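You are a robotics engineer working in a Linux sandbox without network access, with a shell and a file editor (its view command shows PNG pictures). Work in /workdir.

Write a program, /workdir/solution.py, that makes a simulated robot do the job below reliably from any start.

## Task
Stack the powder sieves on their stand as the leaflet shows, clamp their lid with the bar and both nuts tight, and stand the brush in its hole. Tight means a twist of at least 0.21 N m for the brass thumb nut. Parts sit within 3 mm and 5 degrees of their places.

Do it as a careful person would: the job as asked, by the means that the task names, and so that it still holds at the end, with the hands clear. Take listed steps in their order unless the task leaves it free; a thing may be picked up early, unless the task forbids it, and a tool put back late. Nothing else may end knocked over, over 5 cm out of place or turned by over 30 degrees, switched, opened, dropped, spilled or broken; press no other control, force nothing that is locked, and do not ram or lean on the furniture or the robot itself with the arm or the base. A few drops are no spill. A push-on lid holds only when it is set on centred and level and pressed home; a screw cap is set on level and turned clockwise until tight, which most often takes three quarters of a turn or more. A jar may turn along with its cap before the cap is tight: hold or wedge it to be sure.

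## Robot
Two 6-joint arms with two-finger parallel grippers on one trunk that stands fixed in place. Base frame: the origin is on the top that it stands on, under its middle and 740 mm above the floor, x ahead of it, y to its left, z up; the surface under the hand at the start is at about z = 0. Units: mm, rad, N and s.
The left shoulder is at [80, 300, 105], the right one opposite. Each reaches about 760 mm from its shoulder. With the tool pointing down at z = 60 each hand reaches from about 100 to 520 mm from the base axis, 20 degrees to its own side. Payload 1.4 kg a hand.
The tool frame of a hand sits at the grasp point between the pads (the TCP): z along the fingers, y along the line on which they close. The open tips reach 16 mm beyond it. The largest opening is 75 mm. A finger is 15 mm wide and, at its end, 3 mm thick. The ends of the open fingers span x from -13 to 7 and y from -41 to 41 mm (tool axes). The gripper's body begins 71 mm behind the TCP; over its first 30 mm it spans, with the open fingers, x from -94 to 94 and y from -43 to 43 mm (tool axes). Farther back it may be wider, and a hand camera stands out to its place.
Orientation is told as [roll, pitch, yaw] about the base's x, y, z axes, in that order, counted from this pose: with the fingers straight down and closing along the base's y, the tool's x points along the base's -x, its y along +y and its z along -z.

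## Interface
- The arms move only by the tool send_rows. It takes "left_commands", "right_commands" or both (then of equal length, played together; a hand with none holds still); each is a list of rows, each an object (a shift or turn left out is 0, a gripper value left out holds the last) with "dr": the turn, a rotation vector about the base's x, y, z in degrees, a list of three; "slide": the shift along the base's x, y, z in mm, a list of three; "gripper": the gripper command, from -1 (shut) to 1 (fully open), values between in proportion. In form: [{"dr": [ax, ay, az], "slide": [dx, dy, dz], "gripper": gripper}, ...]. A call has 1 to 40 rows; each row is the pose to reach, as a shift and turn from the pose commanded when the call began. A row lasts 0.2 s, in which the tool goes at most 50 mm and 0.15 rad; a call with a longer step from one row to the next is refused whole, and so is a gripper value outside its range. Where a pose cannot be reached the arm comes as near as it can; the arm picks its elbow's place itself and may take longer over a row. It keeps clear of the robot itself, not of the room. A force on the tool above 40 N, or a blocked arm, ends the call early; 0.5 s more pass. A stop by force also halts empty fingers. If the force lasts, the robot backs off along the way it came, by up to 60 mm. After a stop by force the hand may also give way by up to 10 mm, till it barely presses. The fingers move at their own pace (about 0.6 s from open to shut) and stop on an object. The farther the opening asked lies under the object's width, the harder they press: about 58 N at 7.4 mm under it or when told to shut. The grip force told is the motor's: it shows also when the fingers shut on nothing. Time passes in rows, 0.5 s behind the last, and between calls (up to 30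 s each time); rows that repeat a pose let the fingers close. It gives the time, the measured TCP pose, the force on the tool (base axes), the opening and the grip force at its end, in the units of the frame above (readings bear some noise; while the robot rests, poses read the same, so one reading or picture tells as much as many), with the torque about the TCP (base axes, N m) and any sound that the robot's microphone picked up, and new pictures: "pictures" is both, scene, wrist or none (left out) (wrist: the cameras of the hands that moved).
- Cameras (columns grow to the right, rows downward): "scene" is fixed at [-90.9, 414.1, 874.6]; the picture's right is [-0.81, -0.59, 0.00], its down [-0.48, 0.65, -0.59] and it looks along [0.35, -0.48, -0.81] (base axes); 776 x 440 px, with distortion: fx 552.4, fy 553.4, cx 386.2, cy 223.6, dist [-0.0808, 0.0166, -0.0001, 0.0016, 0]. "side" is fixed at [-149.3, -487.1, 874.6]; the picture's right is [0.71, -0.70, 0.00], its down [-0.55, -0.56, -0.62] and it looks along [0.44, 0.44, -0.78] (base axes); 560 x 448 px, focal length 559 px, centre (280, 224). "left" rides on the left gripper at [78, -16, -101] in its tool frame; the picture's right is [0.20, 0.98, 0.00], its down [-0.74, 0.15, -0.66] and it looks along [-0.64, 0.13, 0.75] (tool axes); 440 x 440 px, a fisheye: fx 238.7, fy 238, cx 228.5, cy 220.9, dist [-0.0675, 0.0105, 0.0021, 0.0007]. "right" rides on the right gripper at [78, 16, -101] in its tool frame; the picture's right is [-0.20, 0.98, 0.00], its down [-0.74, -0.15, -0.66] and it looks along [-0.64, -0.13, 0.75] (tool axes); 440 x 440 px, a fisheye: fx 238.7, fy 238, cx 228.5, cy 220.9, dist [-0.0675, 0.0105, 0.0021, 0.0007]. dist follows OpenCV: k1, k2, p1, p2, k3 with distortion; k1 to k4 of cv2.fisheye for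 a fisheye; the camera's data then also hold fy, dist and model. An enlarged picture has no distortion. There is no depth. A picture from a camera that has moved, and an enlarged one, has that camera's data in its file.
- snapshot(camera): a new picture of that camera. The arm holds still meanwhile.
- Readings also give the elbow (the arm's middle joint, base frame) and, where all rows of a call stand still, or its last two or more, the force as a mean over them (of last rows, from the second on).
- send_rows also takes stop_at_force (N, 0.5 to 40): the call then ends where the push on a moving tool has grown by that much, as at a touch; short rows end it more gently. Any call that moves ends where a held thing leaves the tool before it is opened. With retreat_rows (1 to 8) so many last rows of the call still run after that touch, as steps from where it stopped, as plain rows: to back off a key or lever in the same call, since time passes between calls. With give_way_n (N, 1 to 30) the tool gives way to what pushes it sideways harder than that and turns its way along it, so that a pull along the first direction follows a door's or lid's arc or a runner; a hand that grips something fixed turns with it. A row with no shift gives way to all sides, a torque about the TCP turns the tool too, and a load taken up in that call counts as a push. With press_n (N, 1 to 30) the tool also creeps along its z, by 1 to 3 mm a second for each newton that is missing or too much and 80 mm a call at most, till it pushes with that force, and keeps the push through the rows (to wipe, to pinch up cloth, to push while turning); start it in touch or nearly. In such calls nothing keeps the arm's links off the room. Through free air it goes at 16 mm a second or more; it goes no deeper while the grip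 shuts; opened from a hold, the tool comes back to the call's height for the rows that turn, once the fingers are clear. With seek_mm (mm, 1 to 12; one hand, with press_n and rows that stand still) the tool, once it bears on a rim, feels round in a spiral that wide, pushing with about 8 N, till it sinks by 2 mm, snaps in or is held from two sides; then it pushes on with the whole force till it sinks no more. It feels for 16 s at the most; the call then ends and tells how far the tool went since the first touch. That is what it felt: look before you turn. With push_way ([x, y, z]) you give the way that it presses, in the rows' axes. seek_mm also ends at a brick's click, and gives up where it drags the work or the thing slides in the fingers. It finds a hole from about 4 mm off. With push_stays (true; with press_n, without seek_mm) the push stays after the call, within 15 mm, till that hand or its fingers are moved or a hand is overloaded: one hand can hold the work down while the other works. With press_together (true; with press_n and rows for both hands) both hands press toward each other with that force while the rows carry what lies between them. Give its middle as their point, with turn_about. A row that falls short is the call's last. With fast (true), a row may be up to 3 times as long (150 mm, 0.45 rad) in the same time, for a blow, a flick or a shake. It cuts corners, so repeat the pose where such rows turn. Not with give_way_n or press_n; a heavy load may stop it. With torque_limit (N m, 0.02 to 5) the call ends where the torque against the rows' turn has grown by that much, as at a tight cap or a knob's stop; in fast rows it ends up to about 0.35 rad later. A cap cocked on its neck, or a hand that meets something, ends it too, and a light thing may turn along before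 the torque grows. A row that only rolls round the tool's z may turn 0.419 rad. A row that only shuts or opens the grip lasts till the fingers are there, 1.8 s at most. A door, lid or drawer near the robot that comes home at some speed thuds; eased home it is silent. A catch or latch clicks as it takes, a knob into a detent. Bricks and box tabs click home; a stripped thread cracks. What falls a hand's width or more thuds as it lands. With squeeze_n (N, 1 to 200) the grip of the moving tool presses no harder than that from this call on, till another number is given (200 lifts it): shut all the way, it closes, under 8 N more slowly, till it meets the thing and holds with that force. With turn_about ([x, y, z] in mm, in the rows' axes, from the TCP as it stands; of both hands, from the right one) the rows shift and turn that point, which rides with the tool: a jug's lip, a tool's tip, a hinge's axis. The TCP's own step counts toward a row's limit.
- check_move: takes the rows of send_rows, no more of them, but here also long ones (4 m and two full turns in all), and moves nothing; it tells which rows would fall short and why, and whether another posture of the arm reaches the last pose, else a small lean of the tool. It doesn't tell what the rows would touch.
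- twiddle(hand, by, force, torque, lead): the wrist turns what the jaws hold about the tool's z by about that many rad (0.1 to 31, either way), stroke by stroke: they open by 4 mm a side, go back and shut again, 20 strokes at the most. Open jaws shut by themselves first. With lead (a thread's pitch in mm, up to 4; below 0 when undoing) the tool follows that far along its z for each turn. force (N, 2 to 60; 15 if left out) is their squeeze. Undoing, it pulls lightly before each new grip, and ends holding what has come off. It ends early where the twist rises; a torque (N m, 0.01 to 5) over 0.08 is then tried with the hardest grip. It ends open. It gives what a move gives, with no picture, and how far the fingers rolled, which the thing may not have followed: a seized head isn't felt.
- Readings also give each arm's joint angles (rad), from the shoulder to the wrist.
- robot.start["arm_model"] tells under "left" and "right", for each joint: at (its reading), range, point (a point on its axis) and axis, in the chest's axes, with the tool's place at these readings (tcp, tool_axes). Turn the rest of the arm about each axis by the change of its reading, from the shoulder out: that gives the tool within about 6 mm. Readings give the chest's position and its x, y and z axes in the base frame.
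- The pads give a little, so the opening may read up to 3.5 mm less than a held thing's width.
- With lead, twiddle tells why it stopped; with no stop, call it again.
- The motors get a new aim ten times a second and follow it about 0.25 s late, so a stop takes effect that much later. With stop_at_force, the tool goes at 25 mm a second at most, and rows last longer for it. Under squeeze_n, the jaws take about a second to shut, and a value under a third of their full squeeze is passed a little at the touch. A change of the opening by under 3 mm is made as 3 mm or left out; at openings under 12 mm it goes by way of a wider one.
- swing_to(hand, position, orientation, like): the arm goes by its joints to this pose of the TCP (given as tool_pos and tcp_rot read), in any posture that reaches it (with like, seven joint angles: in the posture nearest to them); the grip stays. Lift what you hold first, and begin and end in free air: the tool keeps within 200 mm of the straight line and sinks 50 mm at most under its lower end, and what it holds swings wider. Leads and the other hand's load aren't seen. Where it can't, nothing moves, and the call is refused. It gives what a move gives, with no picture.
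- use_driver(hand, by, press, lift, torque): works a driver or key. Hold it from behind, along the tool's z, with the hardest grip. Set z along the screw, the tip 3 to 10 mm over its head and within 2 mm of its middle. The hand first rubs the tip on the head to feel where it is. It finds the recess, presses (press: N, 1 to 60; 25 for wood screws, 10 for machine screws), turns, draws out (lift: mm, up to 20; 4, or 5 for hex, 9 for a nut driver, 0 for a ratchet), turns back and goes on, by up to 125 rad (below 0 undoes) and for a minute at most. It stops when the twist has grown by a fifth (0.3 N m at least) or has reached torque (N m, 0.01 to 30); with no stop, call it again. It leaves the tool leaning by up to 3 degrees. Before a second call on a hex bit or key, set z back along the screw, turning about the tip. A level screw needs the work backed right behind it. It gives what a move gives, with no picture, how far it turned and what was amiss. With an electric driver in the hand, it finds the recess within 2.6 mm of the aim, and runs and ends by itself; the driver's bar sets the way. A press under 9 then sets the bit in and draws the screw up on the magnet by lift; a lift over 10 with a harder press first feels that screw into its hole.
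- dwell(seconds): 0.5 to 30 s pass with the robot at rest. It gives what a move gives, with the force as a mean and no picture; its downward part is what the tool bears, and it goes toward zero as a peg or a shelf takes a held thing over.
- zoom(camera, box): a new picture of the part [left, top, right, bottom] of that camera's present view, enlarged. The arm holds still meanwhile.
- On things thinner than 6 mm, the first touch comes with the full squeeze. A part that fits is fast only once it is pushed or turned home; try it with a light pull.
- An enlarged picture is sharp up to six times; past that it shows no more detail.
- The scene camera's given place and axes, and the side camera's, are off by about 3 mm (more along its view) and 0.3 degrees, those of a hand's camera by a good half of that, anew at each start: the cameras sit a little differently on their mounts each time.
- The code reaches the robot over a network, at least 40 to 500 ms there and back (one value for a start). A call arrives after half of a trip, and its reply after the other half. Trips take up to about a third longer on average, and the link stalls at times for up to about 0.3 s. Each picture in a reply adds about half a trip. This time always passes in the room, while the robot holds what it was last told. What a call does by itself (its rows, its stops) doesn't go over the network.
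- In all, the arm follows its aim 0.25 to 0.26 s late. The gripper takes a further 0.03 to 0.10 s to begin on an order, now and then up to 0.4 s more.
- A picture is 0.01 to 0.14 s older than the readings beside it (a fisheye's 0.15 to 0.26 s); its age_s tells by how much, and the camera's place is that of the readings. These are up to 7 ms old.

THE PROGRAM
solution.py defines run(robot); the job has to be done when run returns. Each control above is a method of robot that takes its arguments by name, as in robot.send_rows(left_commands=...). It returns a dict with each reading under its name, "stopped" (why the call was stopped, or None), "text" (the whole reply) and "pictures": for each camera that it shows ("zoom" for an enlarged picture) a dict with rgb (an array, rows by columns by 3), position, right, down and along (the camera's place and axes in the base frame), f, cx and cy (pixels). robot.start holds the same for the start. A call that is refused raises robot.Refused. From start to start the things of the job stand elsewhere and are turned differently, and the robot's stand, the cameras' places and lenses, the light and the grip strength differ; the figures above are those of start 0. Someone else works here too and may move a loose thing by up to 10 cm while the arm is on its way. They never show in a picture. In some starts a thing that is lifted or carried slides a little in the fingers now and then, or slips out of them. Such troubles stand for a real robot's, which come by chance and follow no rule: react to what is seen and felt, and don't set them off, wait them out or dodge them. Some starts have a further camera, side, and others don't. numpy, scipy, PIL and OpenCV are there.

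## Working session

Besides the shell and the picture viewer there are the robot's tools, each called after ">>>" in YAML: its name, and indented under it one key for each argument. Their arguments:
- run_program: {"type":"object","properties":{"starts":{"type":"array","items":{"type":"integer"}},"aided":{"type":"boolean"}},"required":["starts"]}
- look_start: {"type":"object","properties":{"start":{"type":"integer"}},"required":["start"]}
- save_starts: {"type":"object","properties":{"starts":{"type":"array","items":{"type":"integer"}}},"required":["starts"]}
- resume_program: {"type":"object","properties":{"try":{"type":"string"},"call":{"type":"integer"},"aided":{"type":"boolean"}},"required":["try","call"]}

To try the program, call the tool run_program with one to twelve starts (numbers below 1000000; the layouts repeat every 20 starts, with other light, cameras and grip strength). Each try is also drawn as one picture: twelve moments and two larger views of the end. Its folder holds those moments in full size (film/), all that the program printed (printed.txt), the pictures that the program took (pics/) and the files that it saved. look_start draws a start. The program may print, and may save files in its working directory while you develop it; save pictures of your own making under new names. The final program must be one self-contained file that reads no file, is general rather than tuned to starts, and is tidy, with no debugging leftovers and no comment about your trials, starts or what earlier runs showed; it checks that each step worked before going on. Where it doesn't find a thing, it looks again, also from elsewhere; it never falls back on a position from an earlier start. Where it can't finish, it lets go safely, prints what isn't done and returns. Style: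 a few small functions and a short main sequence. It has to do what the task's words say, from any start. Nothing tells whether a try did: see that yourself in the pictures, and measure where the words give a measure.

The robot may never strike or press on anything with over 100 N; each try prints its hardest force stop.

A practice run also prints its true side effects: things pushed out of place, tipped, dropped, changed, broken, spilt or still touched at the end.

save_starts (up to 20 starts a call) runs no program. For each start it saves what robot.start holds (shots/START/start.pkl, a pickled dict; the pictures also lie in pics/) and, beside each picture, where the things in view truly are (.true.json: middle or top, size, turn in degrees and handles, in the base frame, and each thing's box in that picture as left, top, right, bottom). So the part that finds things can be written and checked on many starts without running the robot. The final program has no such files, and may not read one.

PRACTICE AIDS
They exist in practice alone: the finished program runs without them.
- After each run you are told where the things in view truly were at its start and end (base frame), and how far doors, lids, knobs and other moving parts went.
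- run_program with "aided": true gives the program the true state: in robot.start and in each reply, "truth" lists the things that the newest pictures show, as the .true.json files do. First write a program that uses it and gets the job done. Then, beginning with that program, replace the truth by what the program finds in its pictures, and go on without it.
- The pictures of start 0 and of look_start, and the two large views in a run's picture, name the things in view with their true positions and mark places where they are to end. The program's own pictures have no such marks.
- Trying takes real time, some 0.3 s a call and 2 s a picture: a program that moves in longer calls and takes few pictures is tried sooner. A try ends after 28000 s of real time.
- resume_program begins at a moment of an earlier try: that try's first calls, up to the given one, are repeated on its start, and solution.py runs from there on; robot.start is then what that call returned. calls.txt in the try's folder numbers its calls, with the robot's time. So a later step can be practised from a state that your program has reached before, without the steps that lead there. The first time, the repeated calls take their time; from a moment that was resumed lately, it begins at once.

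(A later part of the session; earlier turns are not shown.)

>>> run_program:
  starts: [124,125,126,127,128,129,130,131,132,133,134,135]

```text
start 124: the program ran to its end; ended at 2157 s after 1556 calls; force stops 0; side effects: none; picture: runs/059_start124/film.png
truly, at the start (base frame, mm): steel sieve pan middle [180.0, -223.0, 22.0], turned 68.0 degrees; white powder sieve middle [167.0, 292.0, 19.0], turned -178.0 degrees; blue powder sieve middle [333.0, -320.0, 20.0], turned 114.0 degrees; yellow powder sieve middle [346.0, 286.0, 25.0], turned 39.0 degrees; green powder sieve middle [353.0, -196.0, 25.0], turned -113.0 degrees; red powder sieve middle [160.0, -22.0, 13.0], turned 31.0 degrees; black powder sieve middle [340.0, 180.0, 25.0], turned -90.0 degrees; sieve lid middle [188.0, -317.0, 21.0], turned 161.0 degrees; clamp bar middle [420.0, 220.0, 28.0], turned -90.0 degrees; sieve brush middle [417.0, -260.0, 61.0], turned -95.0 degrees; brass thumb nut middle [466.0, 1.0, 20.0], turned -47.0 degrees; brass thumb nut middle [436.0, 111.0, 20.0], turned -154.0 degrees; cream work board middle [350.0, 10.0, 17.0], turned -90.0 degrees; sieve stand middle [280.0, 10.0, 117.0], turned -90.0 degrees; divider middle [315.0, -600.0, 34.0], turned 0.0 degrees; slotted block middle [315.0, -600.0, 10.0], turned 0.0 degrees
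truly, at the end (base frame, mm): steel sieve pan middle [276.0, 28.0, 47.0], turned -41.0 degrees; white powder sieve middle [275.0, 29.0, 67.0], turned 179.0 degrees; blue powder sieve middle [275.0, 29.0, 87.0], turned -159.0 degrees; yellow powder sieve middle [276.0, 30.0, 107.0], turned 110.0 degrees; green powder sieve middle [275.0, 29.0, 127.0], turned -102.0 degrees; red powder sieve middle [275.0, 30.0, 147.0], turned -3.0 degrees; black powder sieve middle [275.0, 30.0, 167.0], turned -81.0 degrees; sieve lid middle [274.0, 30.0, 187.0], turned -70.0 degrees; clamp bar middle [276.0, 29.0, 204.0], turned -95.0 degrees; sieve brush middle [248.0, -57.0, 67.0], turned -87.0 degrees; brass thumb nut middle [272.0, -27.0, 216.0], turned -32.0 degrees; brass thumb nut middle [280.0, 83.0, 216.0], turned 71.0 degrees; divider middle [315.0, -600.0, 34.0], turned 0.0 degrees; slotted block middle [315.0, -600.0, 10.0], turned 0.0 degrees; sieve stand middle [275.0, 13.0, 117.0], turned -94.0 degrees
pan: there is no room for the hand
right nut: stopped in row 7 (right hand): the held thing left the tool; the commanded pose is now the measured one

start 125: the program ran to its end; ended at 1682 s after 1258 calls; force stops 0; side effects: none; picture: runs/059_start125/film.png
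truly, at the start (base frame, mm): steel sieve pan middle [157.0, -216.0, 13.0], turned 166.0 degrees; white powder sieve middle [284.0, 269.0, 25.0], turned -169.0 degrees; blue powder sieve middle [362.0, -215.0, 25.0], turned 106.0 degrees; yellow powder sieve middle [328.0, 354.0, 25.0], turned -25.0 degrees; green powder sieve middle [340.0, -110.0, 25.0], turned -90.0 degrees; red powder sieve middle [162.0, 304.0, 13.0], turned -97.0 degrees; black powder sieve middle [449.0, 74.0, 25.0], turned -158.0 degrees; sieve lid middle [230.0, -111.0, 25.0], turned -29.0 degrees; clamp bar middle [420.0, 270.0, 28.0], turned -90.0 degrees; sieve brush middle [420.0, -208.0, 61.0], turned -90.0 degrees; brass thumb nut middle [392.0, -36.0, 20.0], turned 117.0 degrees; brass thumb nut middle [470.0, -60.0, 20.0], turned 153.0 degrees; cream work board middle [350.0, 60.0, 17.0], turned -90.0 degrees; sieve stand middle [280.0, 60.0, 117.0], turned -90.0 degrees; divider middle [315.0, -550.0, 34.0], turned 0.0 degrees; slotted block middle [315.0, -550.0, 10.0], turned 0.0 degrees
truly, at the end (base frame, mm): steel sieve pan middle [279.0, 77.0, 47.0], turned -73.0 degrees; white powder sieve middle [279.0, 76.0, 67.0], turned 88.0 degrees; blue powder sieve middle [280.0, 76.0, 87.0], turned 92.0 degrees; yellow powder sieve middle [280.0, 76.0, 107.0], turned 2.0 degrees; green powder sieve middle [280.0, 77.0, 127.0], turned -46.0 degrees; red powder sieve middle [280.0, 77.0, 147.0], turned 83.0 degrees; black powder sieve middle [280.0, 78.0, 167.0], turned -128.0 degrees; sieve lid middle [281.0, 78.0, 187.0], turned 17.0 degrees; clamp bar middle [280.0, 76.0, 204.0], turned -91.0 degrees; sieve brush middle [257.0, -12.0, 67.0], turned -90.0 degrees; brass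 thumb nut middle [280.0, 21.0, 216.0], turned 71.0 degrees; brass thumb nut middle [280.0, 131.0, 216.0], turned 146.0 degrees; divider middle [315.0, -550.0, 34.0], turned 0.0 degrees; slotted block middle [315.0, -550.0, 10.0], turned 0.0 degrees; sieve stand middle [280.0, 61.0, 117.0], turned -90.0 degrees; cream work board middle [350.0, 61.0, 17.0], turned -90.0 degrees

start 126: the program ran to its end; ended at 1628 s after 1275 calls; force stops 0; side effects: none; picture: runs/059_start126/film.png
truly, at the start (base frame, mm): steel sieve pan middle [120.0, -136.0, 19.0], turned 88.0 degrees; white powder sieve middle [121.0, 108.0, 19.0], turned -101.0 degrees; blue powder sieve middle [377.0, -216.0, 21.0], turned -9.0 degrees; yellow powder sieve middle [299.0, 422.0, 25.0], turned -135.0 degrees; green powder sieve middle [412.0, 126.0, 25.0], turned 125.0 degrees; red powder sieve middle [160.0, 383.0, 25.0], turned 47.0 degrees; black powder sieve middle [284.0, 259.0, 25.0], turned -69.0 degrees; sieve lid middle [151.0, -33.0, 25.0], turned -20.0 degrees; clamp bar middle [370.0, 320.0, 28.0], turned -90.0 degrees; sieve brush middle [370.0, -158.0, 61.0], turned -90.0 degrees; brass thumb nut middle [342.0, 80.0, 20.0], turned 92.0 degrees; brass thumb nut middle [382.0, 13.0, 20.0], turned -172.0 degrees; cream work board middle [300.0, 110.0, 17.0], turned -90.0 degrees; leaflet middle [572.0, 110.0, 133.0], turned -90.0 degrees; divider middle [265.0, -500.0, 34.0], turned 0.0 degrees; sieve stand middle [230.0, 110.0, 117.0], turned -90.0 degrees
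truly, at the end (base frame, mm): steel sieve pan middle [227.0, 127.0, 47.0], turned -110.0 degrees; white powder sieve middle [227.0, 127.0, 67.0], turned -104.0 degrees; blue powder sieve middle [227.0, 126.0, 87.0], turned 79.0 degrees; yellow powder sieve middle [226.0, 126.0, 107.0], turned -62.0 degrees; green powder sieve middle [225.0, 126.0, 127.0], turned 52.0 degrees; red powder sieve middle [226.0, 127.0, 147.0], turned 62.0 degrees; black powder sieve middle [226.0, 127.0, 167.0], turned -132.0 degrees; sieve lid middle [225.0, 128.0, 187.0], turned 8.0 degrees; clamp bar middle [227.0, 126.0, 204.0], turned 88.0 degrees; sieve brush middle [203.0, 39.0, 67.0], turned -121.0 degrees; brass thumb nut middle [229.0, 182.0, 215.0], turned 5.0 degrees; brass thumb nut middle [226.0, 72.0, 216.0], turned -91.0 degrees; divider middle [265.0, -500.0, 34.0], turned 0.0 degrees; slotted block middle [265.0, -500.0, 10.0], turned 0.0 degrees; sieve stand middle [227.0, 112.0, 117.0], turned -92.0 degrees; cream work board middle [300.0, 110.0, 17.0], turned -90.0 degrees
bar: stopped in row 5 (left hand): the held thing left the tool; the commanded pose is now the measured one

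start 127: the program ran to its end; ended at 1588 s after 1295 calls; force stops 0; side effects: none; picture: runs/059_start127/film.png
truly, at the start (base frame, mm): steel sieve pan middle [294.0, -338.0, 25.0], turned 0.0 degrees; white powder sieve middle [154.0, 149.0, 13.0], turned -31.0 degrees; blue powder sieve middle [440.0, -421.0, 20.0], turned 112.0 degrees; yellow powder sieve middle [336.0, 210.0, 25.0], turned 139.0 degrees; green powder sieve middle [340.0, -260.0, 25.0], turned -90.0 degrees; red powder sieve middle [244.0, 109.0, 25.0], turned 15.0 degrees; black powder sieve middle [426.0, -7.0, 25.0], turned -33.0 degrees; sieve lid middle [163.0, -299.0, 16.0], turned -50.0 degrees; clamp bar middle [420.0, 120.0, 28.0], turned -90.0 degrees; sieve brush middle [420.0, -358.0, 61.0], turned -90.0 degrees; brass thumb nut middle [468.0, -119.0, 20.0], turned -83.0 degrees; brass thumb nut middle [362.0, -178.0, 20.0], turned -109.0 degrees; cream work board middle [350.0, -90.0, 17.0], turned -90.0 degrees; sieve stand middle [280.0, -90.0, 117.0], turned -90.0 degrees; leaflet middle [634.0, -93.0, 133.0], turned -90.0 degrees; folded grey t-shirt middle [397.0, 683.0, 31.0], turned 1.0 degrees
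truly, at the end (base frame, mm): steel sieve pan middle [279.0, -75.0, 47.0], turned -31.0 degrees; white powder sieve middle [279.0, -75.0, 67.0], turned 9.0 degrees; blue powder sieve middle [279.0, -75.0, 87.0], turned 142.0 degrees; yellow powder sieve middle [279.0, -76.0, 107.0], turned -162.0 degrees; green powder sieve middle [279.0, -76.0, 127.0], turned -122.0 degrees; red powder sieve middle [278.0, -76.0, 147.0], turned 26.0 degrees; black powder sieve middle [279.0, -77.0, 167.0], turned -21.0 degrees; sieve lid middle [279.0, -76.0, 187.0], turned 175.0 degrees; clamp bar middle [279.0, -76.0, 204.0], turned -91.0 degrees; sieve brush middle [255.0, -162.0, 67.0], turned -105.0 degrees; brass thumb nut middle [280.0, -21.0, 216.0], turned -140.0 degrees; brass thumb nut middle [278.0, -130.0, 216.0], turned 176.0 degrees; sieve stand middle [279.0, -91.0, 117.0], turned -91.0 degrees; cream work board middle [350.0, -90.0, 17.0], turned -90.0 degrees; folded grey t-shirt middle [397.0, 683.0, 31.0], turned 1.0 degrees; divider middle [315.0, -700.0, 34.0], turned 0.0 degrees

start 128: the program ran to its end; ended at 1703 s after 1343 calls; force stops 0; side effects: none; picture: runs/059_start128/film.png
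truly, at the start (base frame, mm): steel sieve pan middle [302.0, -86.0, 25.0], turned 70.0 degrees; white powder sieve middle [207.0, 384.0, 22.0], turned 158.0 degrees; blue powder sieve middle [341.0, -226.0, 25.0], turned -42.0 degrees; yellow powder sieve middle [317.0, 390.0, 20.0], turned -93.0 degrees; green powder sieve middle [453.0, 54.0, 25.0], turned 28.0 degrees; red powder sieve middle [166.0, 280.0, 19.0], turned -71.0 degrees; black powder sieve middle [340.0, 230.0, 25.0], turned -90.0 degrees; sieve lid middle [207.0, -208.0, 25.0], turned -15.0 degrees; clamp bar middle [420.0, 270.0, 28.0], turned -90.0 degrees; sieve brush middle [420.0, -208.0, 61.0], turned -90.0 degrees; brass thumb nut middle [428.0, 121.0, 20.0], turned 94.0 degrees; brass thumb nut middle [385.0, 15.0, 20.0], turned 98.0 degrees; cream work board middle [350.0, 60.0, 17.0], turned -90.0 degrees; sieve stand middle [280.0, 60.0, 117.0], turned -90.0 degrees; divider middle [315.0, -550.0, 34.0], turned 0.0 degrees; slotted block middle [315.0, -550.0, 10.0], turned 0.0 degrees
truly, at the end (base frame, mm): steel sieve pan middle [278.0, 77.0, 47.0], turned -39.0 degrees; white powder sieve middle [277.0, 77.0, 67.0], turned 108.0 degrees; blue powder sieve middle [277.0, 77.0, 87.0], turned 14.0 degrees; yellow powder sieve middle [277.0, 77.0, 107.0], turned -22.0 degrees; green powder sieve middle [277.0, 78.0, 127.0], turned 10.0 degrees; red powder sieve middle [277.0, 77.0, 147.0], turned -31.0 degrees; black powder sieve middle [277.0, 77.0, 167.0], turned -108.0 degrees; sieve lid middle [277.0, 77.0, 187.0], turned 27.0 degrees; clamp bar middle [278.0, 76.0, 204.0], turned -93.0 degrees; sieve brush middle [252.0, -9.0, 67.0], turned -92.0 degrees; brass thumb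 nut middle [280.0, 132.0, 216.0], turned -63.0 degrees; brass thumb nut middle [276.0, 22.0, 216.0], turned 117.0 degrees; divider middle [315.0, -550.0, 34.0], turned 0.0 degrees; slotted block middle [315.0, -550.0, 10.0], turned 0.0 degrees; sieve stand middle [277.0, 62.0, 117.0], turned -92.0 degrees; cream work board middle [350.0, 60.0, 17.0], turned -90.0 degrees
pan: a part is not where it was expected
red: the grip missed

start 129: the program ran to its end; ended at 1895 s after 1284 calls; force stops 0; side effects: none; picture: runs/059_start129/film.png
truly, at the start (base frame, mm): steel sieve pan middle [207.0, -146.0, 25.0], turned -7.0 degrees; white powder sieve middle [162.0, -25.0, 13.0], turned 172.0 degrees; blue powder sieve middle [495.0, -298.0, 25.0], turned 24.0 degrees; yellow powder sieve middle [330.0, 311.0, 25.0], turned -4.0 degrees; green powder sieve middle [345.0, -179.0, 25.0], turned 8.0 degrees; red powder sieve middle [196.0, 336.0, 21.0], turned 31.0 degrees; black powder sieve middle [437.0, 76.0, 25.0], turned 139.0 degrees; sieve lid middle [159.0, -256.0, 13.0], turned 154.0 degrees; clamp bar middle [420.0, 220.0, 28.0], turned -90.0 degrees; sieve brush middle [420.0, -258.0, 61.0], turned -90.0 degrees; brass thumb nut middle [399.0, -81.0, 20.0], turned -77.0 degrees; brass thumb nut middle [361.0, -12.0, 20.0], turned -127.0 degrees; cream work board middle [350.0, 10.0, 17.0], turned -90.0 degrees; sieve stand middle [280.0, 10.0, 117.0], turned -90.0 degrees; divider middle [315.0, -600.0, 34.0], turned 0.0 degrees; slotted block middle [315.0, -600.0, 10.0], turned 0.0 degrees
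truly, at the end (base frame, mm): steel sieve pan middle [276.0, 28.0, 47.0], turned 36.0 degrees; white powder sieve middle [277.0, 28.0, 67.0], turned 172.0 degrees; blue powder sieve middle [276.0, 28.0, 87.0], turned 95.0 degrees; yellow powder sieve middle [276.0, 28.0, 107.0], turned 35.0 degrees; green powder sieve middle [276.0, 28.0, 127.0], turned -10.0 degrees; red powder sieve middle [276.0, 29.0, 147.0], turned -104.0 degrees; black powder sieve middle [275.0, 29.0, 167.0], turned -179.0 degrees; sieve lid middle [275.0, 29.0, 187.0], turned -134.0 degrees; clamp bar middle [276.0, 28.0, 204.0], turned -94.0 degrees; sieve brush middle [249.0, -59.0, 67.0], turned -109.0 degrees; brass thumb nut middle [273.0, -27.0, 216.0], turned -167.0 degrees; brass thumb nut middle [280.0, 83.0, 216.0], turned -170.0 degrees; divider middle [315.0, -600.0, 34.0], turned 0.0 degrees; slotted block middle [315.0, -600.0, 10.0], turned 0.0 degrees; sieve stand middle [276.0, 13.0, 117.0], turned -94.0 degrees
pan: a part is not where it was expected
left nut: stopped in row 7 (right hand): the held thing left the tool; the commanded pose is now the measured one

start 130: the program ran to its end; ended at 2017 s after 1362 calls; force stops 0; side effects: none; picture: runs/059_start130/film.png
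truly, at the start (base frame, mm): steel sieve pan middle [175.0, -140.0, 20.0], turned 175.0 degrees; white powder sieve middle [283.0, 191.0, 25.0], turned -117.0 degrees; blue powder sieve middle [335.0, -313.0, 22.0], turned -126.0 degrees; yellow powder sieve middle [343.0, 341.0, 20.0], turned -49.0 degrees; green powder sieve middle [412.0, -31.0, 25.0], turned 69.0 degrees; red powder sieve middle [163.0, 96.0, 16.0], turned 141.0 degrees; black powder sieve middle [383.0, 59.0, 25.0], turned 115.0 degrees; sieve lid middle [273.0, -174.0, 25.0], turned -103.0 degrees; clamp bar middle [420.0, 220.0, 28.0], turned -90.0 degrees; sieve brush middle [420.0, -258.0, 61.0], turned -90.0 degrees; brass thumb nut middle [492.0, -167.0, 20.0], turned 158.0 degrees; brass thumb nut middle [374.0, -156.0, 20.0], turned 123.0 degrees; cream work board middle [350.0, 10.0, 17.0], turned -90.0 degrees; sieve stand middle [280.0, 10.0, 117.0], turned -90.0 degrees; divider middle [315.0, -600.0, 34.0], turned 0.0 degrees; slotted block middle [315.0, -600.0, 10.0], turned 0.0 degrees
truly, at the end (base frame, mm): steel sieve pan middle [280.0, 26.0, 47.0], turned -21.0 degrees; white powder sieve middle [280.0, 26.0, 67.0], turned -150.0 degrees; blue powder sieve middle [280.0, 26.0, 87.0], turned -63.0 degrees; yellow powder sieve middle [280.0, 26.0, 107.0], turned 24.0 degrees; green powder sieve middle [280.0, 26.0, 127.0], turned -6.0 degrees; red powder sieve middle [279.0, 26.0, 147.0], turned -67.0 degrees; black powder sieve middle [279.0, 26.0, 167.0], turned 56.0 degrees; sieve lid middle [279.0, 25.0, 187.0], turned -103.0 degrees; clamp bar middle [280.0, 25.0, 204.0], turned -91.0 degrees; sieve brush middle [258.0, -62.0, 67.0], turned -106.0 degrees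; brass thumb nut middle [280.0, 80.0, 216.0], turned 55.0 degrees; brass thumb nut middle [279.0, -30.0, 216.0], turned 57.0 degrees; divider middle [315.0, -600.0, 34.0], turned 0.0 degrees; slotted block middle [315.0, -600.0, 10.0], turned 0.0 degrees; sieve stand middle [280.0, 10.0, 117.0], turned -91.0 degrees
tightening the nuts: the arm fell short

start 131: the program ran to its end; ended at 1787 s after 1374 calls; force stops 0; side effects: none; picture: runs/059_start131/film.png
truly, at the start (base frame, mm): steel sieve pan middle [170.0, -67.0, 19.0], turned 50.0 degrees; white powder sieve middle [165.0, 59.0, 16.0], turned -148.0 degrees; blue powder sieve middle [495.0, -417.0, 21.0], turned 124.0 degrees; yellow powder sieve middle [316.0, 214.0, 25.0], turned 159.0 degrees; green powder sieve middle [375.0, -302.0, 25.0], turned 96.0 degrees; red powder sieve middle [210.0, 191.0, 25.0], turned -18.0 degrees; black powder sieve middle [361.0, 59.0, 25.0], turned -16.0 degrees; sieve lid middle [163.0, -284.0, 16.0], turned 91.0 degrees; clamp bar middle [420.0, 120.0, 28.0], turned -90.0 degrees; sieve brush middle [420.0, -358.0, 61.0], turned -90.0 degrees; brass thumb nut middle [471.0, -12.0, 20.0], turned -26.0 degrees; brass thumb nut middle [423.0, -175.0, 20.0], turned -134.0 degrees; cream work board middle [350.0, -90.0, 17.0], turned -90.0 degrees; sieve stand middle [280.0, -90.0, 117.0], turned -90.0 degrees; leaflet middle [630.0, -78.0, 133.0], turned -90.0 degrees; folded grey t-shirt middle [397.0, 683.0, 31.0], turned 1.0 degrees
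truly, at the end (base frame, mm): steel sieve pan middle [280.0, -74.0, 47.0], turned -177.0 degrees; white powder sieve middle [279.0, -73.0, 67.0], turned 30.0 degrees; blue powder sieve middle [279.0, -74.0, 87.0], turned 167.0 degrees; yellow powder sieve middle [279.0, -74.0, 107.0], turned 158.0 degrees; green powder sieve middle [280.0, -73.0, 127.0], turned 21.0 degrees; red powder sieve middle [279.0, -73.0, 147.0], turned -20.0 degrees; black powder sieve middle [279.0, -73.0, 167.0], turned -48.0 degrees; sieve lid middle [280.0, -72.0, 187.0], turned -30.0 degrees; clamp bar middle [280.0, -74.0, 204.0], turned -90.0 degrees; sieve brush middle [256.0, -161.0, 67.0], turned -91.0 degrees; brass thumb nut middle [281.0, -19.0, 216.0], turned -66.0 degrees; brass thumb nut middle [279.0, -129.0, 216.0], turned 147.0 degrees; sieve stand middle [280.0, -89.0, 117.0], turned -91.0 degrees; cream work board middle [350.0, -90.0, 17.0], turned -90.0 degrees; folded grey t-shirt middle [397.0, 683.0, 31.0], turned 1.0 degrees; divider middle [315.0, -700.0, 34.0], turned 0.0 degrees

start 132: the program ran to its end; ended at 1872 s after 1306 calls; force stops 0; side effects: none; picture: runs/059_start132/film.png
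truly, at the start (base frame, mm): steel sieve pan middle [159.0, -170.0, 13.0], turned 7.0 degrees; white powder sieve middle [280.0, 324.0, 25.0], turned 44.0 degrees; blue powder sieve middle [474.0, -122.0, 25.0], turned -180.0 degrees; yellow powder sieve middle [356.0, 432.0, 23.0], turned 18.0 degrees; green powder sieve middle [359.0, -63.0, 25.0], turned -90.0 degrees; red powder sieve middle [161.0, 304.0, 13.0], turned -173.0 degrees; black powder sieve middle [379.0, 81.0, 25.0], turned -40.0 degrees; sieve lid middle [301.0, -150.0, 25.0], turned 130.0 degrees; clamp bar middle [420.0, 320.0, 28.0], turned -90.0 degrees; sieve brush middle [420.0, -158.0, 61.0], turned -90.0 degrees; brass thumb nut middle [458.0, 19.0, 20.0], turned 127.0 degrees; brass thumb nut middle [437.0, -55.0, 20.0], turned 172.0 degrees; cream work board middle [350.0, 110.0, 17.0], turned -90.0 degrees; sieve stand middle [280.0, 110.0, 117.0], turned -90.0 degrees; divider middle [315.0, -500.0, 34.0], turned 0.0 degrees; slotted block middle [315.0, -500.0, 10.0], turned 0.0 degrees
truly, at the end (base frame, mm): steel sieve pan middle [277.0, 127.0, 47.0], turned 4.0 degrees; white powder sieve middle [277.0, 127.0, 67.0], turned 147.0 degrees; blue powder sieve middle [277.0, 127.0, 87.0], turned -123.0 degrees; yellow powder sieve middle [277.0, 127.0, 107.0], turned -12.0 degrees; green powder sieve middle [277.0, 127.0, 127.0], turned -47.0 degrees; red powder sieve middle [276.0, 128.0, 147.0], turned 172.0 degrees; black powder sieve middle [276.0, 128.0, 167.0], turned -158.0 degrees; sieve lid middle [276.0, 128.0, 187.0], turned 128.0 degrees; clamp bar middle [277.0, 127.0, 204.0], turned 88.0 degrees; sieve brush middle [253.0, 41.0, 67.0], turned -92.0 degrees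; brass thumb nut middle [280.0, 182.0, 216.0], turned 95.0 degrees; brass thumb nut middle [275.0, 72.0, 216.0], turned -180.0 degrees; divider middle [315.0, -500.0, 34.0], turned 0.0 degrees; slotted block middle [315.0, -500.0, 10.0], turned 0.0 degrees; sieve stand middle [277.0, 112.0, 117.0], turned -92.0 degrees; cream work board middle [350.0, 110.0, 17.0], turned -90.0 degrees

start 133: the program ran to its end; ended at 1674 s after 1212 calls; force stops 0; side effects: none; picture: runs/059_start133/film.png
truly, at the start (base frame, mm): steel sieve pan middle [166.0, -113.0, 19.0], turned 39.0 degrees; white powder sieve middle [157.0, 56.0, 13.0], turned -148.0 degrees; blue powder sieve middle [331.0, -220.0, 25.0], turned -24.0 degrees; yellow powder sieve middle [317.0, 382.0, 23.0], turned -73.0 degrees; green powder sieve middle [439.0, 54.0, 25.0], turned 151.0 degrees; red powder sieve middle [205.0, 348.0, 25.0], turned -90.0 degrees; black powder sieve middle [340.0, 230.0, 25.0], turned -90.0 degrees; sieve lid middle [282.0, -93.0, 25.0], turned -55.0 degrees; clamp bar middle [420.0, 270.0, 28.0], turned -90.0 degrees; sieve brush middle [420.0, -208.0, 61.0], turned -90.0 degrees; brass thumb nut middle [363.0, -42.0, 20.0], turned -171.0 degrees; brass thumb nut middle [415.0, -27.0, 20.0], turned 141.0 degrees; cream work board middle [350.0, 60.0, 17.0], turned -90.0 degrees; sieve stand middle [280.0, 60.0, 117.0], turned -90.0 degrees; divider middle [315.0, -550.0, 34.0], turned 0.0 degrees; slotted block middle [315.0, -550.0, 10.0], turned 0.0 degrees
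truly, at the end (base frame, mm): steel sieve pan middle [278.0, 78.0, 47.0], turned 21.0 degrees; white powder sieve middle [277.0, 78.0, 67.0], turned 179.0 degrees; blue powder sieve middle [277.0, 78.0, 87.0], turned 19.0 degrees; yellow powder sieve middle [277.0, 77.0, 107.0], turned -122.0 degrees; green powder sieve middle [277.0, 78.0, 127.0], turned -164.0 degrees; red powder sieve middle [277.0, 78.0, 147.0], turned -47.0 degrees; black powder sieve middle [277.0, 78.0, 167.0], turned -107.0 degrees; sieve lid middle [277.0, 78.0, 187.0], turned -27.0 degrees; clamp bar middle [278.0, 77.0, 204.0], turned -92.0 degrees; sieve brush middle [253.0, -9.0, 67.0], turned -79.0 degrees; brass thumb nut middle [276.0, 22.0, 216.0], turned 117.0 degrees; brass thumb nut middle [280.0, 132.0, 216.0], turned 71.0 degrees; divider middle [315.0, -550.0, 34.0], turned 0.0 degrees; slotted block middle [315.0, -550.0, 10.0], turned 0.0 degrees; sieve stand middle [277.0, 62.0, 117.0], turned -92.0 degrees; cream work board middle [350.0, 60.0, 17.0], turned -90.0 degrees

start 134: the program ran to its end; ended at 1737 s after 1316 calls; force stops 0; side effects: none; picture: runs/059_start134/film.png
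truly, at the start (base frame, mm): steel sieve pan middle [173.0, -408.0, 20.0], turned -166.0 degrees; white powder sieve middle [171.0, -53.0, 19.0], turned 92.0 degrees; blue powder sieve middle [340.0, -350.0, 25.0], turned -90.0 degrees; yellow powder sieve middle [339.0, 232.0, 23.0], turned -180.0 degrees; green powder sieve middle [340.0, -260.0, 25.0], turned -90.0 degrees; red powder sieve middle [223.0, 206.0, 25.0], turned -84.0 degrees; black powder sieve middle [402.0, -88.0, 25.0], turned 151.0 degrees; sieve lid middle [262.0, -423.0, 20.0], turned 165.0 degrees; clamp bar middle [420.0, 120.0, 28.0], turned -90.0 degrees; sieve brush middle [420.0, -358.0, 61.0], turned -90.0 degrees; brass thumb nut middle [471.0, -243.0, 20.0], turned 146.0 degrees; brass thumb nut middle [362.0, -182.0, 20.0], turned -118.0 degrees; cream work board middle [350.0, -90.0, 17.0], turned -90.0 degrees; sieve stand middle [280.0, -90.0, 117.0], turned -90.0 degrees; leaflet middle [622.0, -90.0, 133.0], turned -90.0 degrees; folded grey t-shirt middle [397.0, 683.0, 31.0], turned 1.0 degrees
truly, at the end (base frame, mm): steel sieve pan middle [279.0, -73.0, 47.0], turned -34.0 degrees; white powder sieve middle [278.0, -73.0, 67.0], turned 78.0 degrees; blue powder sieve middle [278.0, -73.0, 87.0], turned -2.0 degrees; yellow powder sieve middle [279.0, -73.0, 107.0], turned 132.0 degrees; green powder sieve middle [279.0, -73.0, 127.0], turned -2.0 degrees; red powder sieve middle [280.0, -73.0, 147.0], turned -163.0 degrees; black powder sieve middle [280.0, -73.0, 167.0], turned 151.0 degrees; sieve lid middle [279.0, -73.0, 187.0], turned -107.0 degrees; clamp bar middle [278.0, -73.0, 204.0], turned -92.0 degrees; sieve brush middle [253.0, -160.0, 67.0],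 turned -92.0 degrees; brass thumb nut middle [280.0, -18.0, 216.0], turned -124.0 degrees; brass thumb nut middle [276.0, -128.0, 216.0], turned -122.0 degrees; sieve stand middle [278.0, -88.0, 117.0], turned -92.0 degrees; cream work board middle [350.0, -90.0, 17.0], turned -90.0 degrees; divider middle [315.0, -700.0, 34.0], turned 0.0 degrees; folded grey t-shirt middle [397.0, 683.0, 31.0], turned 1.0 degrees
right nut: a part is not where it was expected

start 135: the program ran to its end; ended at 1780 s after 1255 calls; force stops 0; side effects: none; picture: runs/059_start135/film.png
truly, at the start (base frame, mm): steel sieve pan middle [178.0, -77.0, 21.0], turned -58.0 degrees; white powder sieve middle [250.0, 80.0, 25.0], turned -90.0 degrees; blue powder sieve middle [363.0, -359.0, 25.0], turned -69.0 degrees; yellow powder sieve middle [356.0, 188.0, 25.0], turned -99.0 degrees; green powder sieve middle [378.0, -245.0, 25.0], turned -179.0 degrees; red powder sieve middle [152.0, 121.0, 13.0], turned 131.0 degrees; black powder sieve middle [340.0, 80.0, 25.0], turned -90.0 degrees; sieve lid middle [257.0, -293.0, 25.0], turned 47.0 degrees; clamp bar middle [420.0, 120.0, 28.0], turned -90.0 degrees; sieve brush middle [420.0, -358.0, 61.0], turned -90.0 degrees; brass thumb nut middle [472.0, -230.0, 20.0], turned -35.0 degrees; brass thumb nut middle [383.0, -120.0, 20.0], turned 18.0 degrees; cream work board middle [350.0, -90.0, 17.0], turned -90.0 degrees; sieve stand middle [280.0, -90.0, 117.0], turned -90.0 degrees; leaflet middle [622.0, -90.0, 133.0], turned -90.0 degrees; folded grey t-shirt middle [397.0, 683.0, 31.0], turned 1.0 degrees
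truly, at the end (base frame, mm): steel sieve pan middle [280.0, -74.0, 47.0], turned 81.0 degrees; white powder sieve middle [279.0, -75.0, 67.0], turned -103.0 degrees; blue powder sieve middle [279.0, -75.0, 87.0], turned -142.0 degrees; yellow powder sieve middle [280.0, -74.0, 107.0], turned -115.0 degrees; green powder sieve middle [280.0, -74.0, 127.0], turned -103.0 degrees; red powder sieve middle [280.0, -75.0, 147.0], turned 175.0 degrees; black powder sieve middle [280.0, -75.0, 167.0], turned -30.0 degrees; sieve lid middle [279.0, -75.0, 187.0], turned 121.0 degrees; clamp bar middle [280.0, -75.0, 204.0], turned -90.0 degrees; sieve brush middle [256.0, -162.0, 67.0], turned -91.0 degrees; brass thumb nut middle [279.0, -130.0, 216.0], turned 42.0 degrees; brass thumb nut middle [280.0, -20.0, 216.0], turned -4.0 degrees; sieve stand middle [280.0, -90.0, 117.0], turned -90.0 degrees; cream work board middle [350.0, -90.0, 17.0], turned -90.0 degrees; folded grey t-shirt middle [397.0, 683.0, 31.0], turned 1.0 degrees; divider middle [315.0, -700.0, 34.0], turned 0.0 degrees
blue: a part is not where it was expected
```

View /workdir/runs/059_start126/film.png

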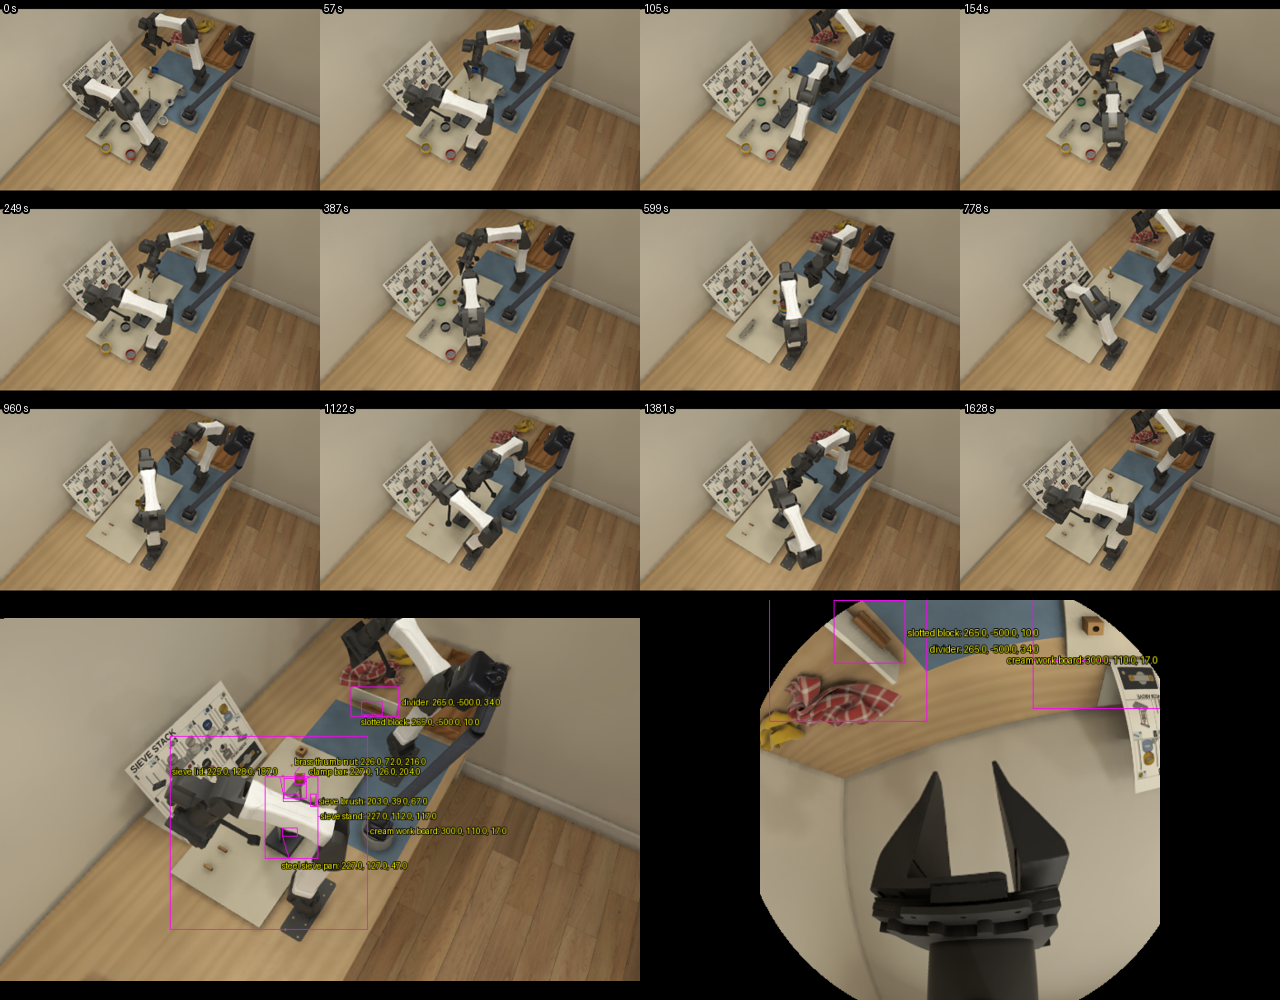

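View /workdir/runs/059_start130/film.png

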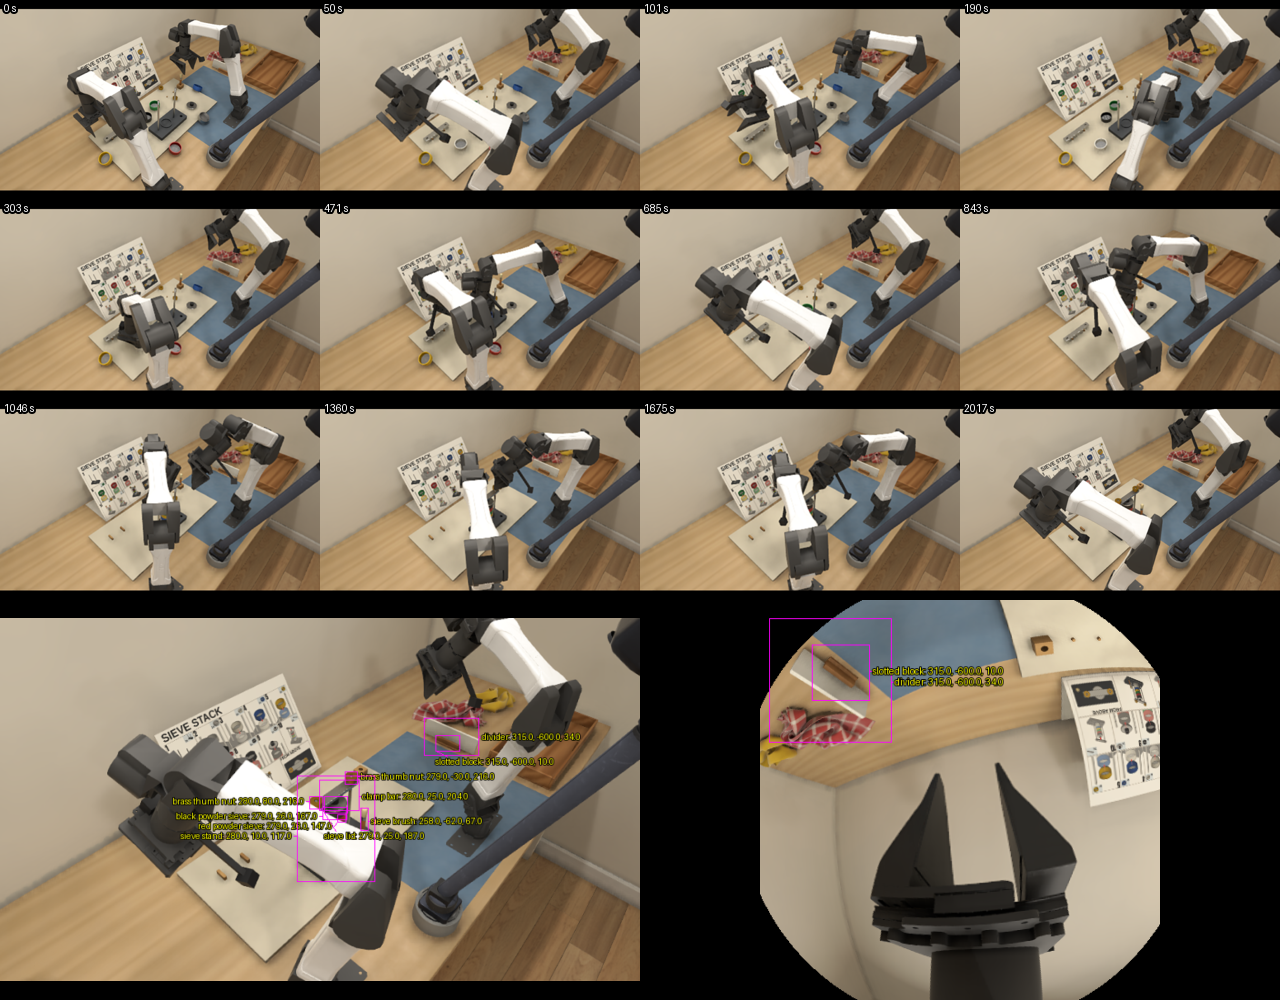

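```bash
cd /workdir; cmp solution.py runs/059_start135/solution.py && cmp solution.py bak/solution_059.py && echo identical; grep -n "open(\|pickle\|truth\|imwrite\|print(" solution.py | cut -c1-140; grep -l "not done" runs/059_start*/printed.txt; cat runs/059_start*/printed.txt | cut -c1-120
```

```text
identical
648:    def open(self, gap):
889:            arm.open(75)
1126:    arm.open(grip.free)
1314:def swing_open(turners, share):
1329:    swing_open(turners, 0)
1347:        swing_open(turners, end)
1355:    swing_open(turners, 0.5)
1405:            print(f'{name}: {trouble}')
1423:        print(f'{trouble}; not done:', ', '.join(name for _, name in steps))
pan: there is no room for the hand
right nut: stopped in row 7 (right hand): the held thing left the tool; the commanded pose is now the measured one
bar: stopped in row 5 (left hand): the held thing left the tool; the commanded pose is now the measured one
pan: a part is not where it was expected
red: the grip missed
pan: a part is not where it was expected
left nut: stopped in row 7 (right hand): the held thing left the tool; the commanded pose is now the measured one
tightening the nuts: the arm fell short
right nut: a part is not where it was expected
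blue: a part is not where it was expected
```

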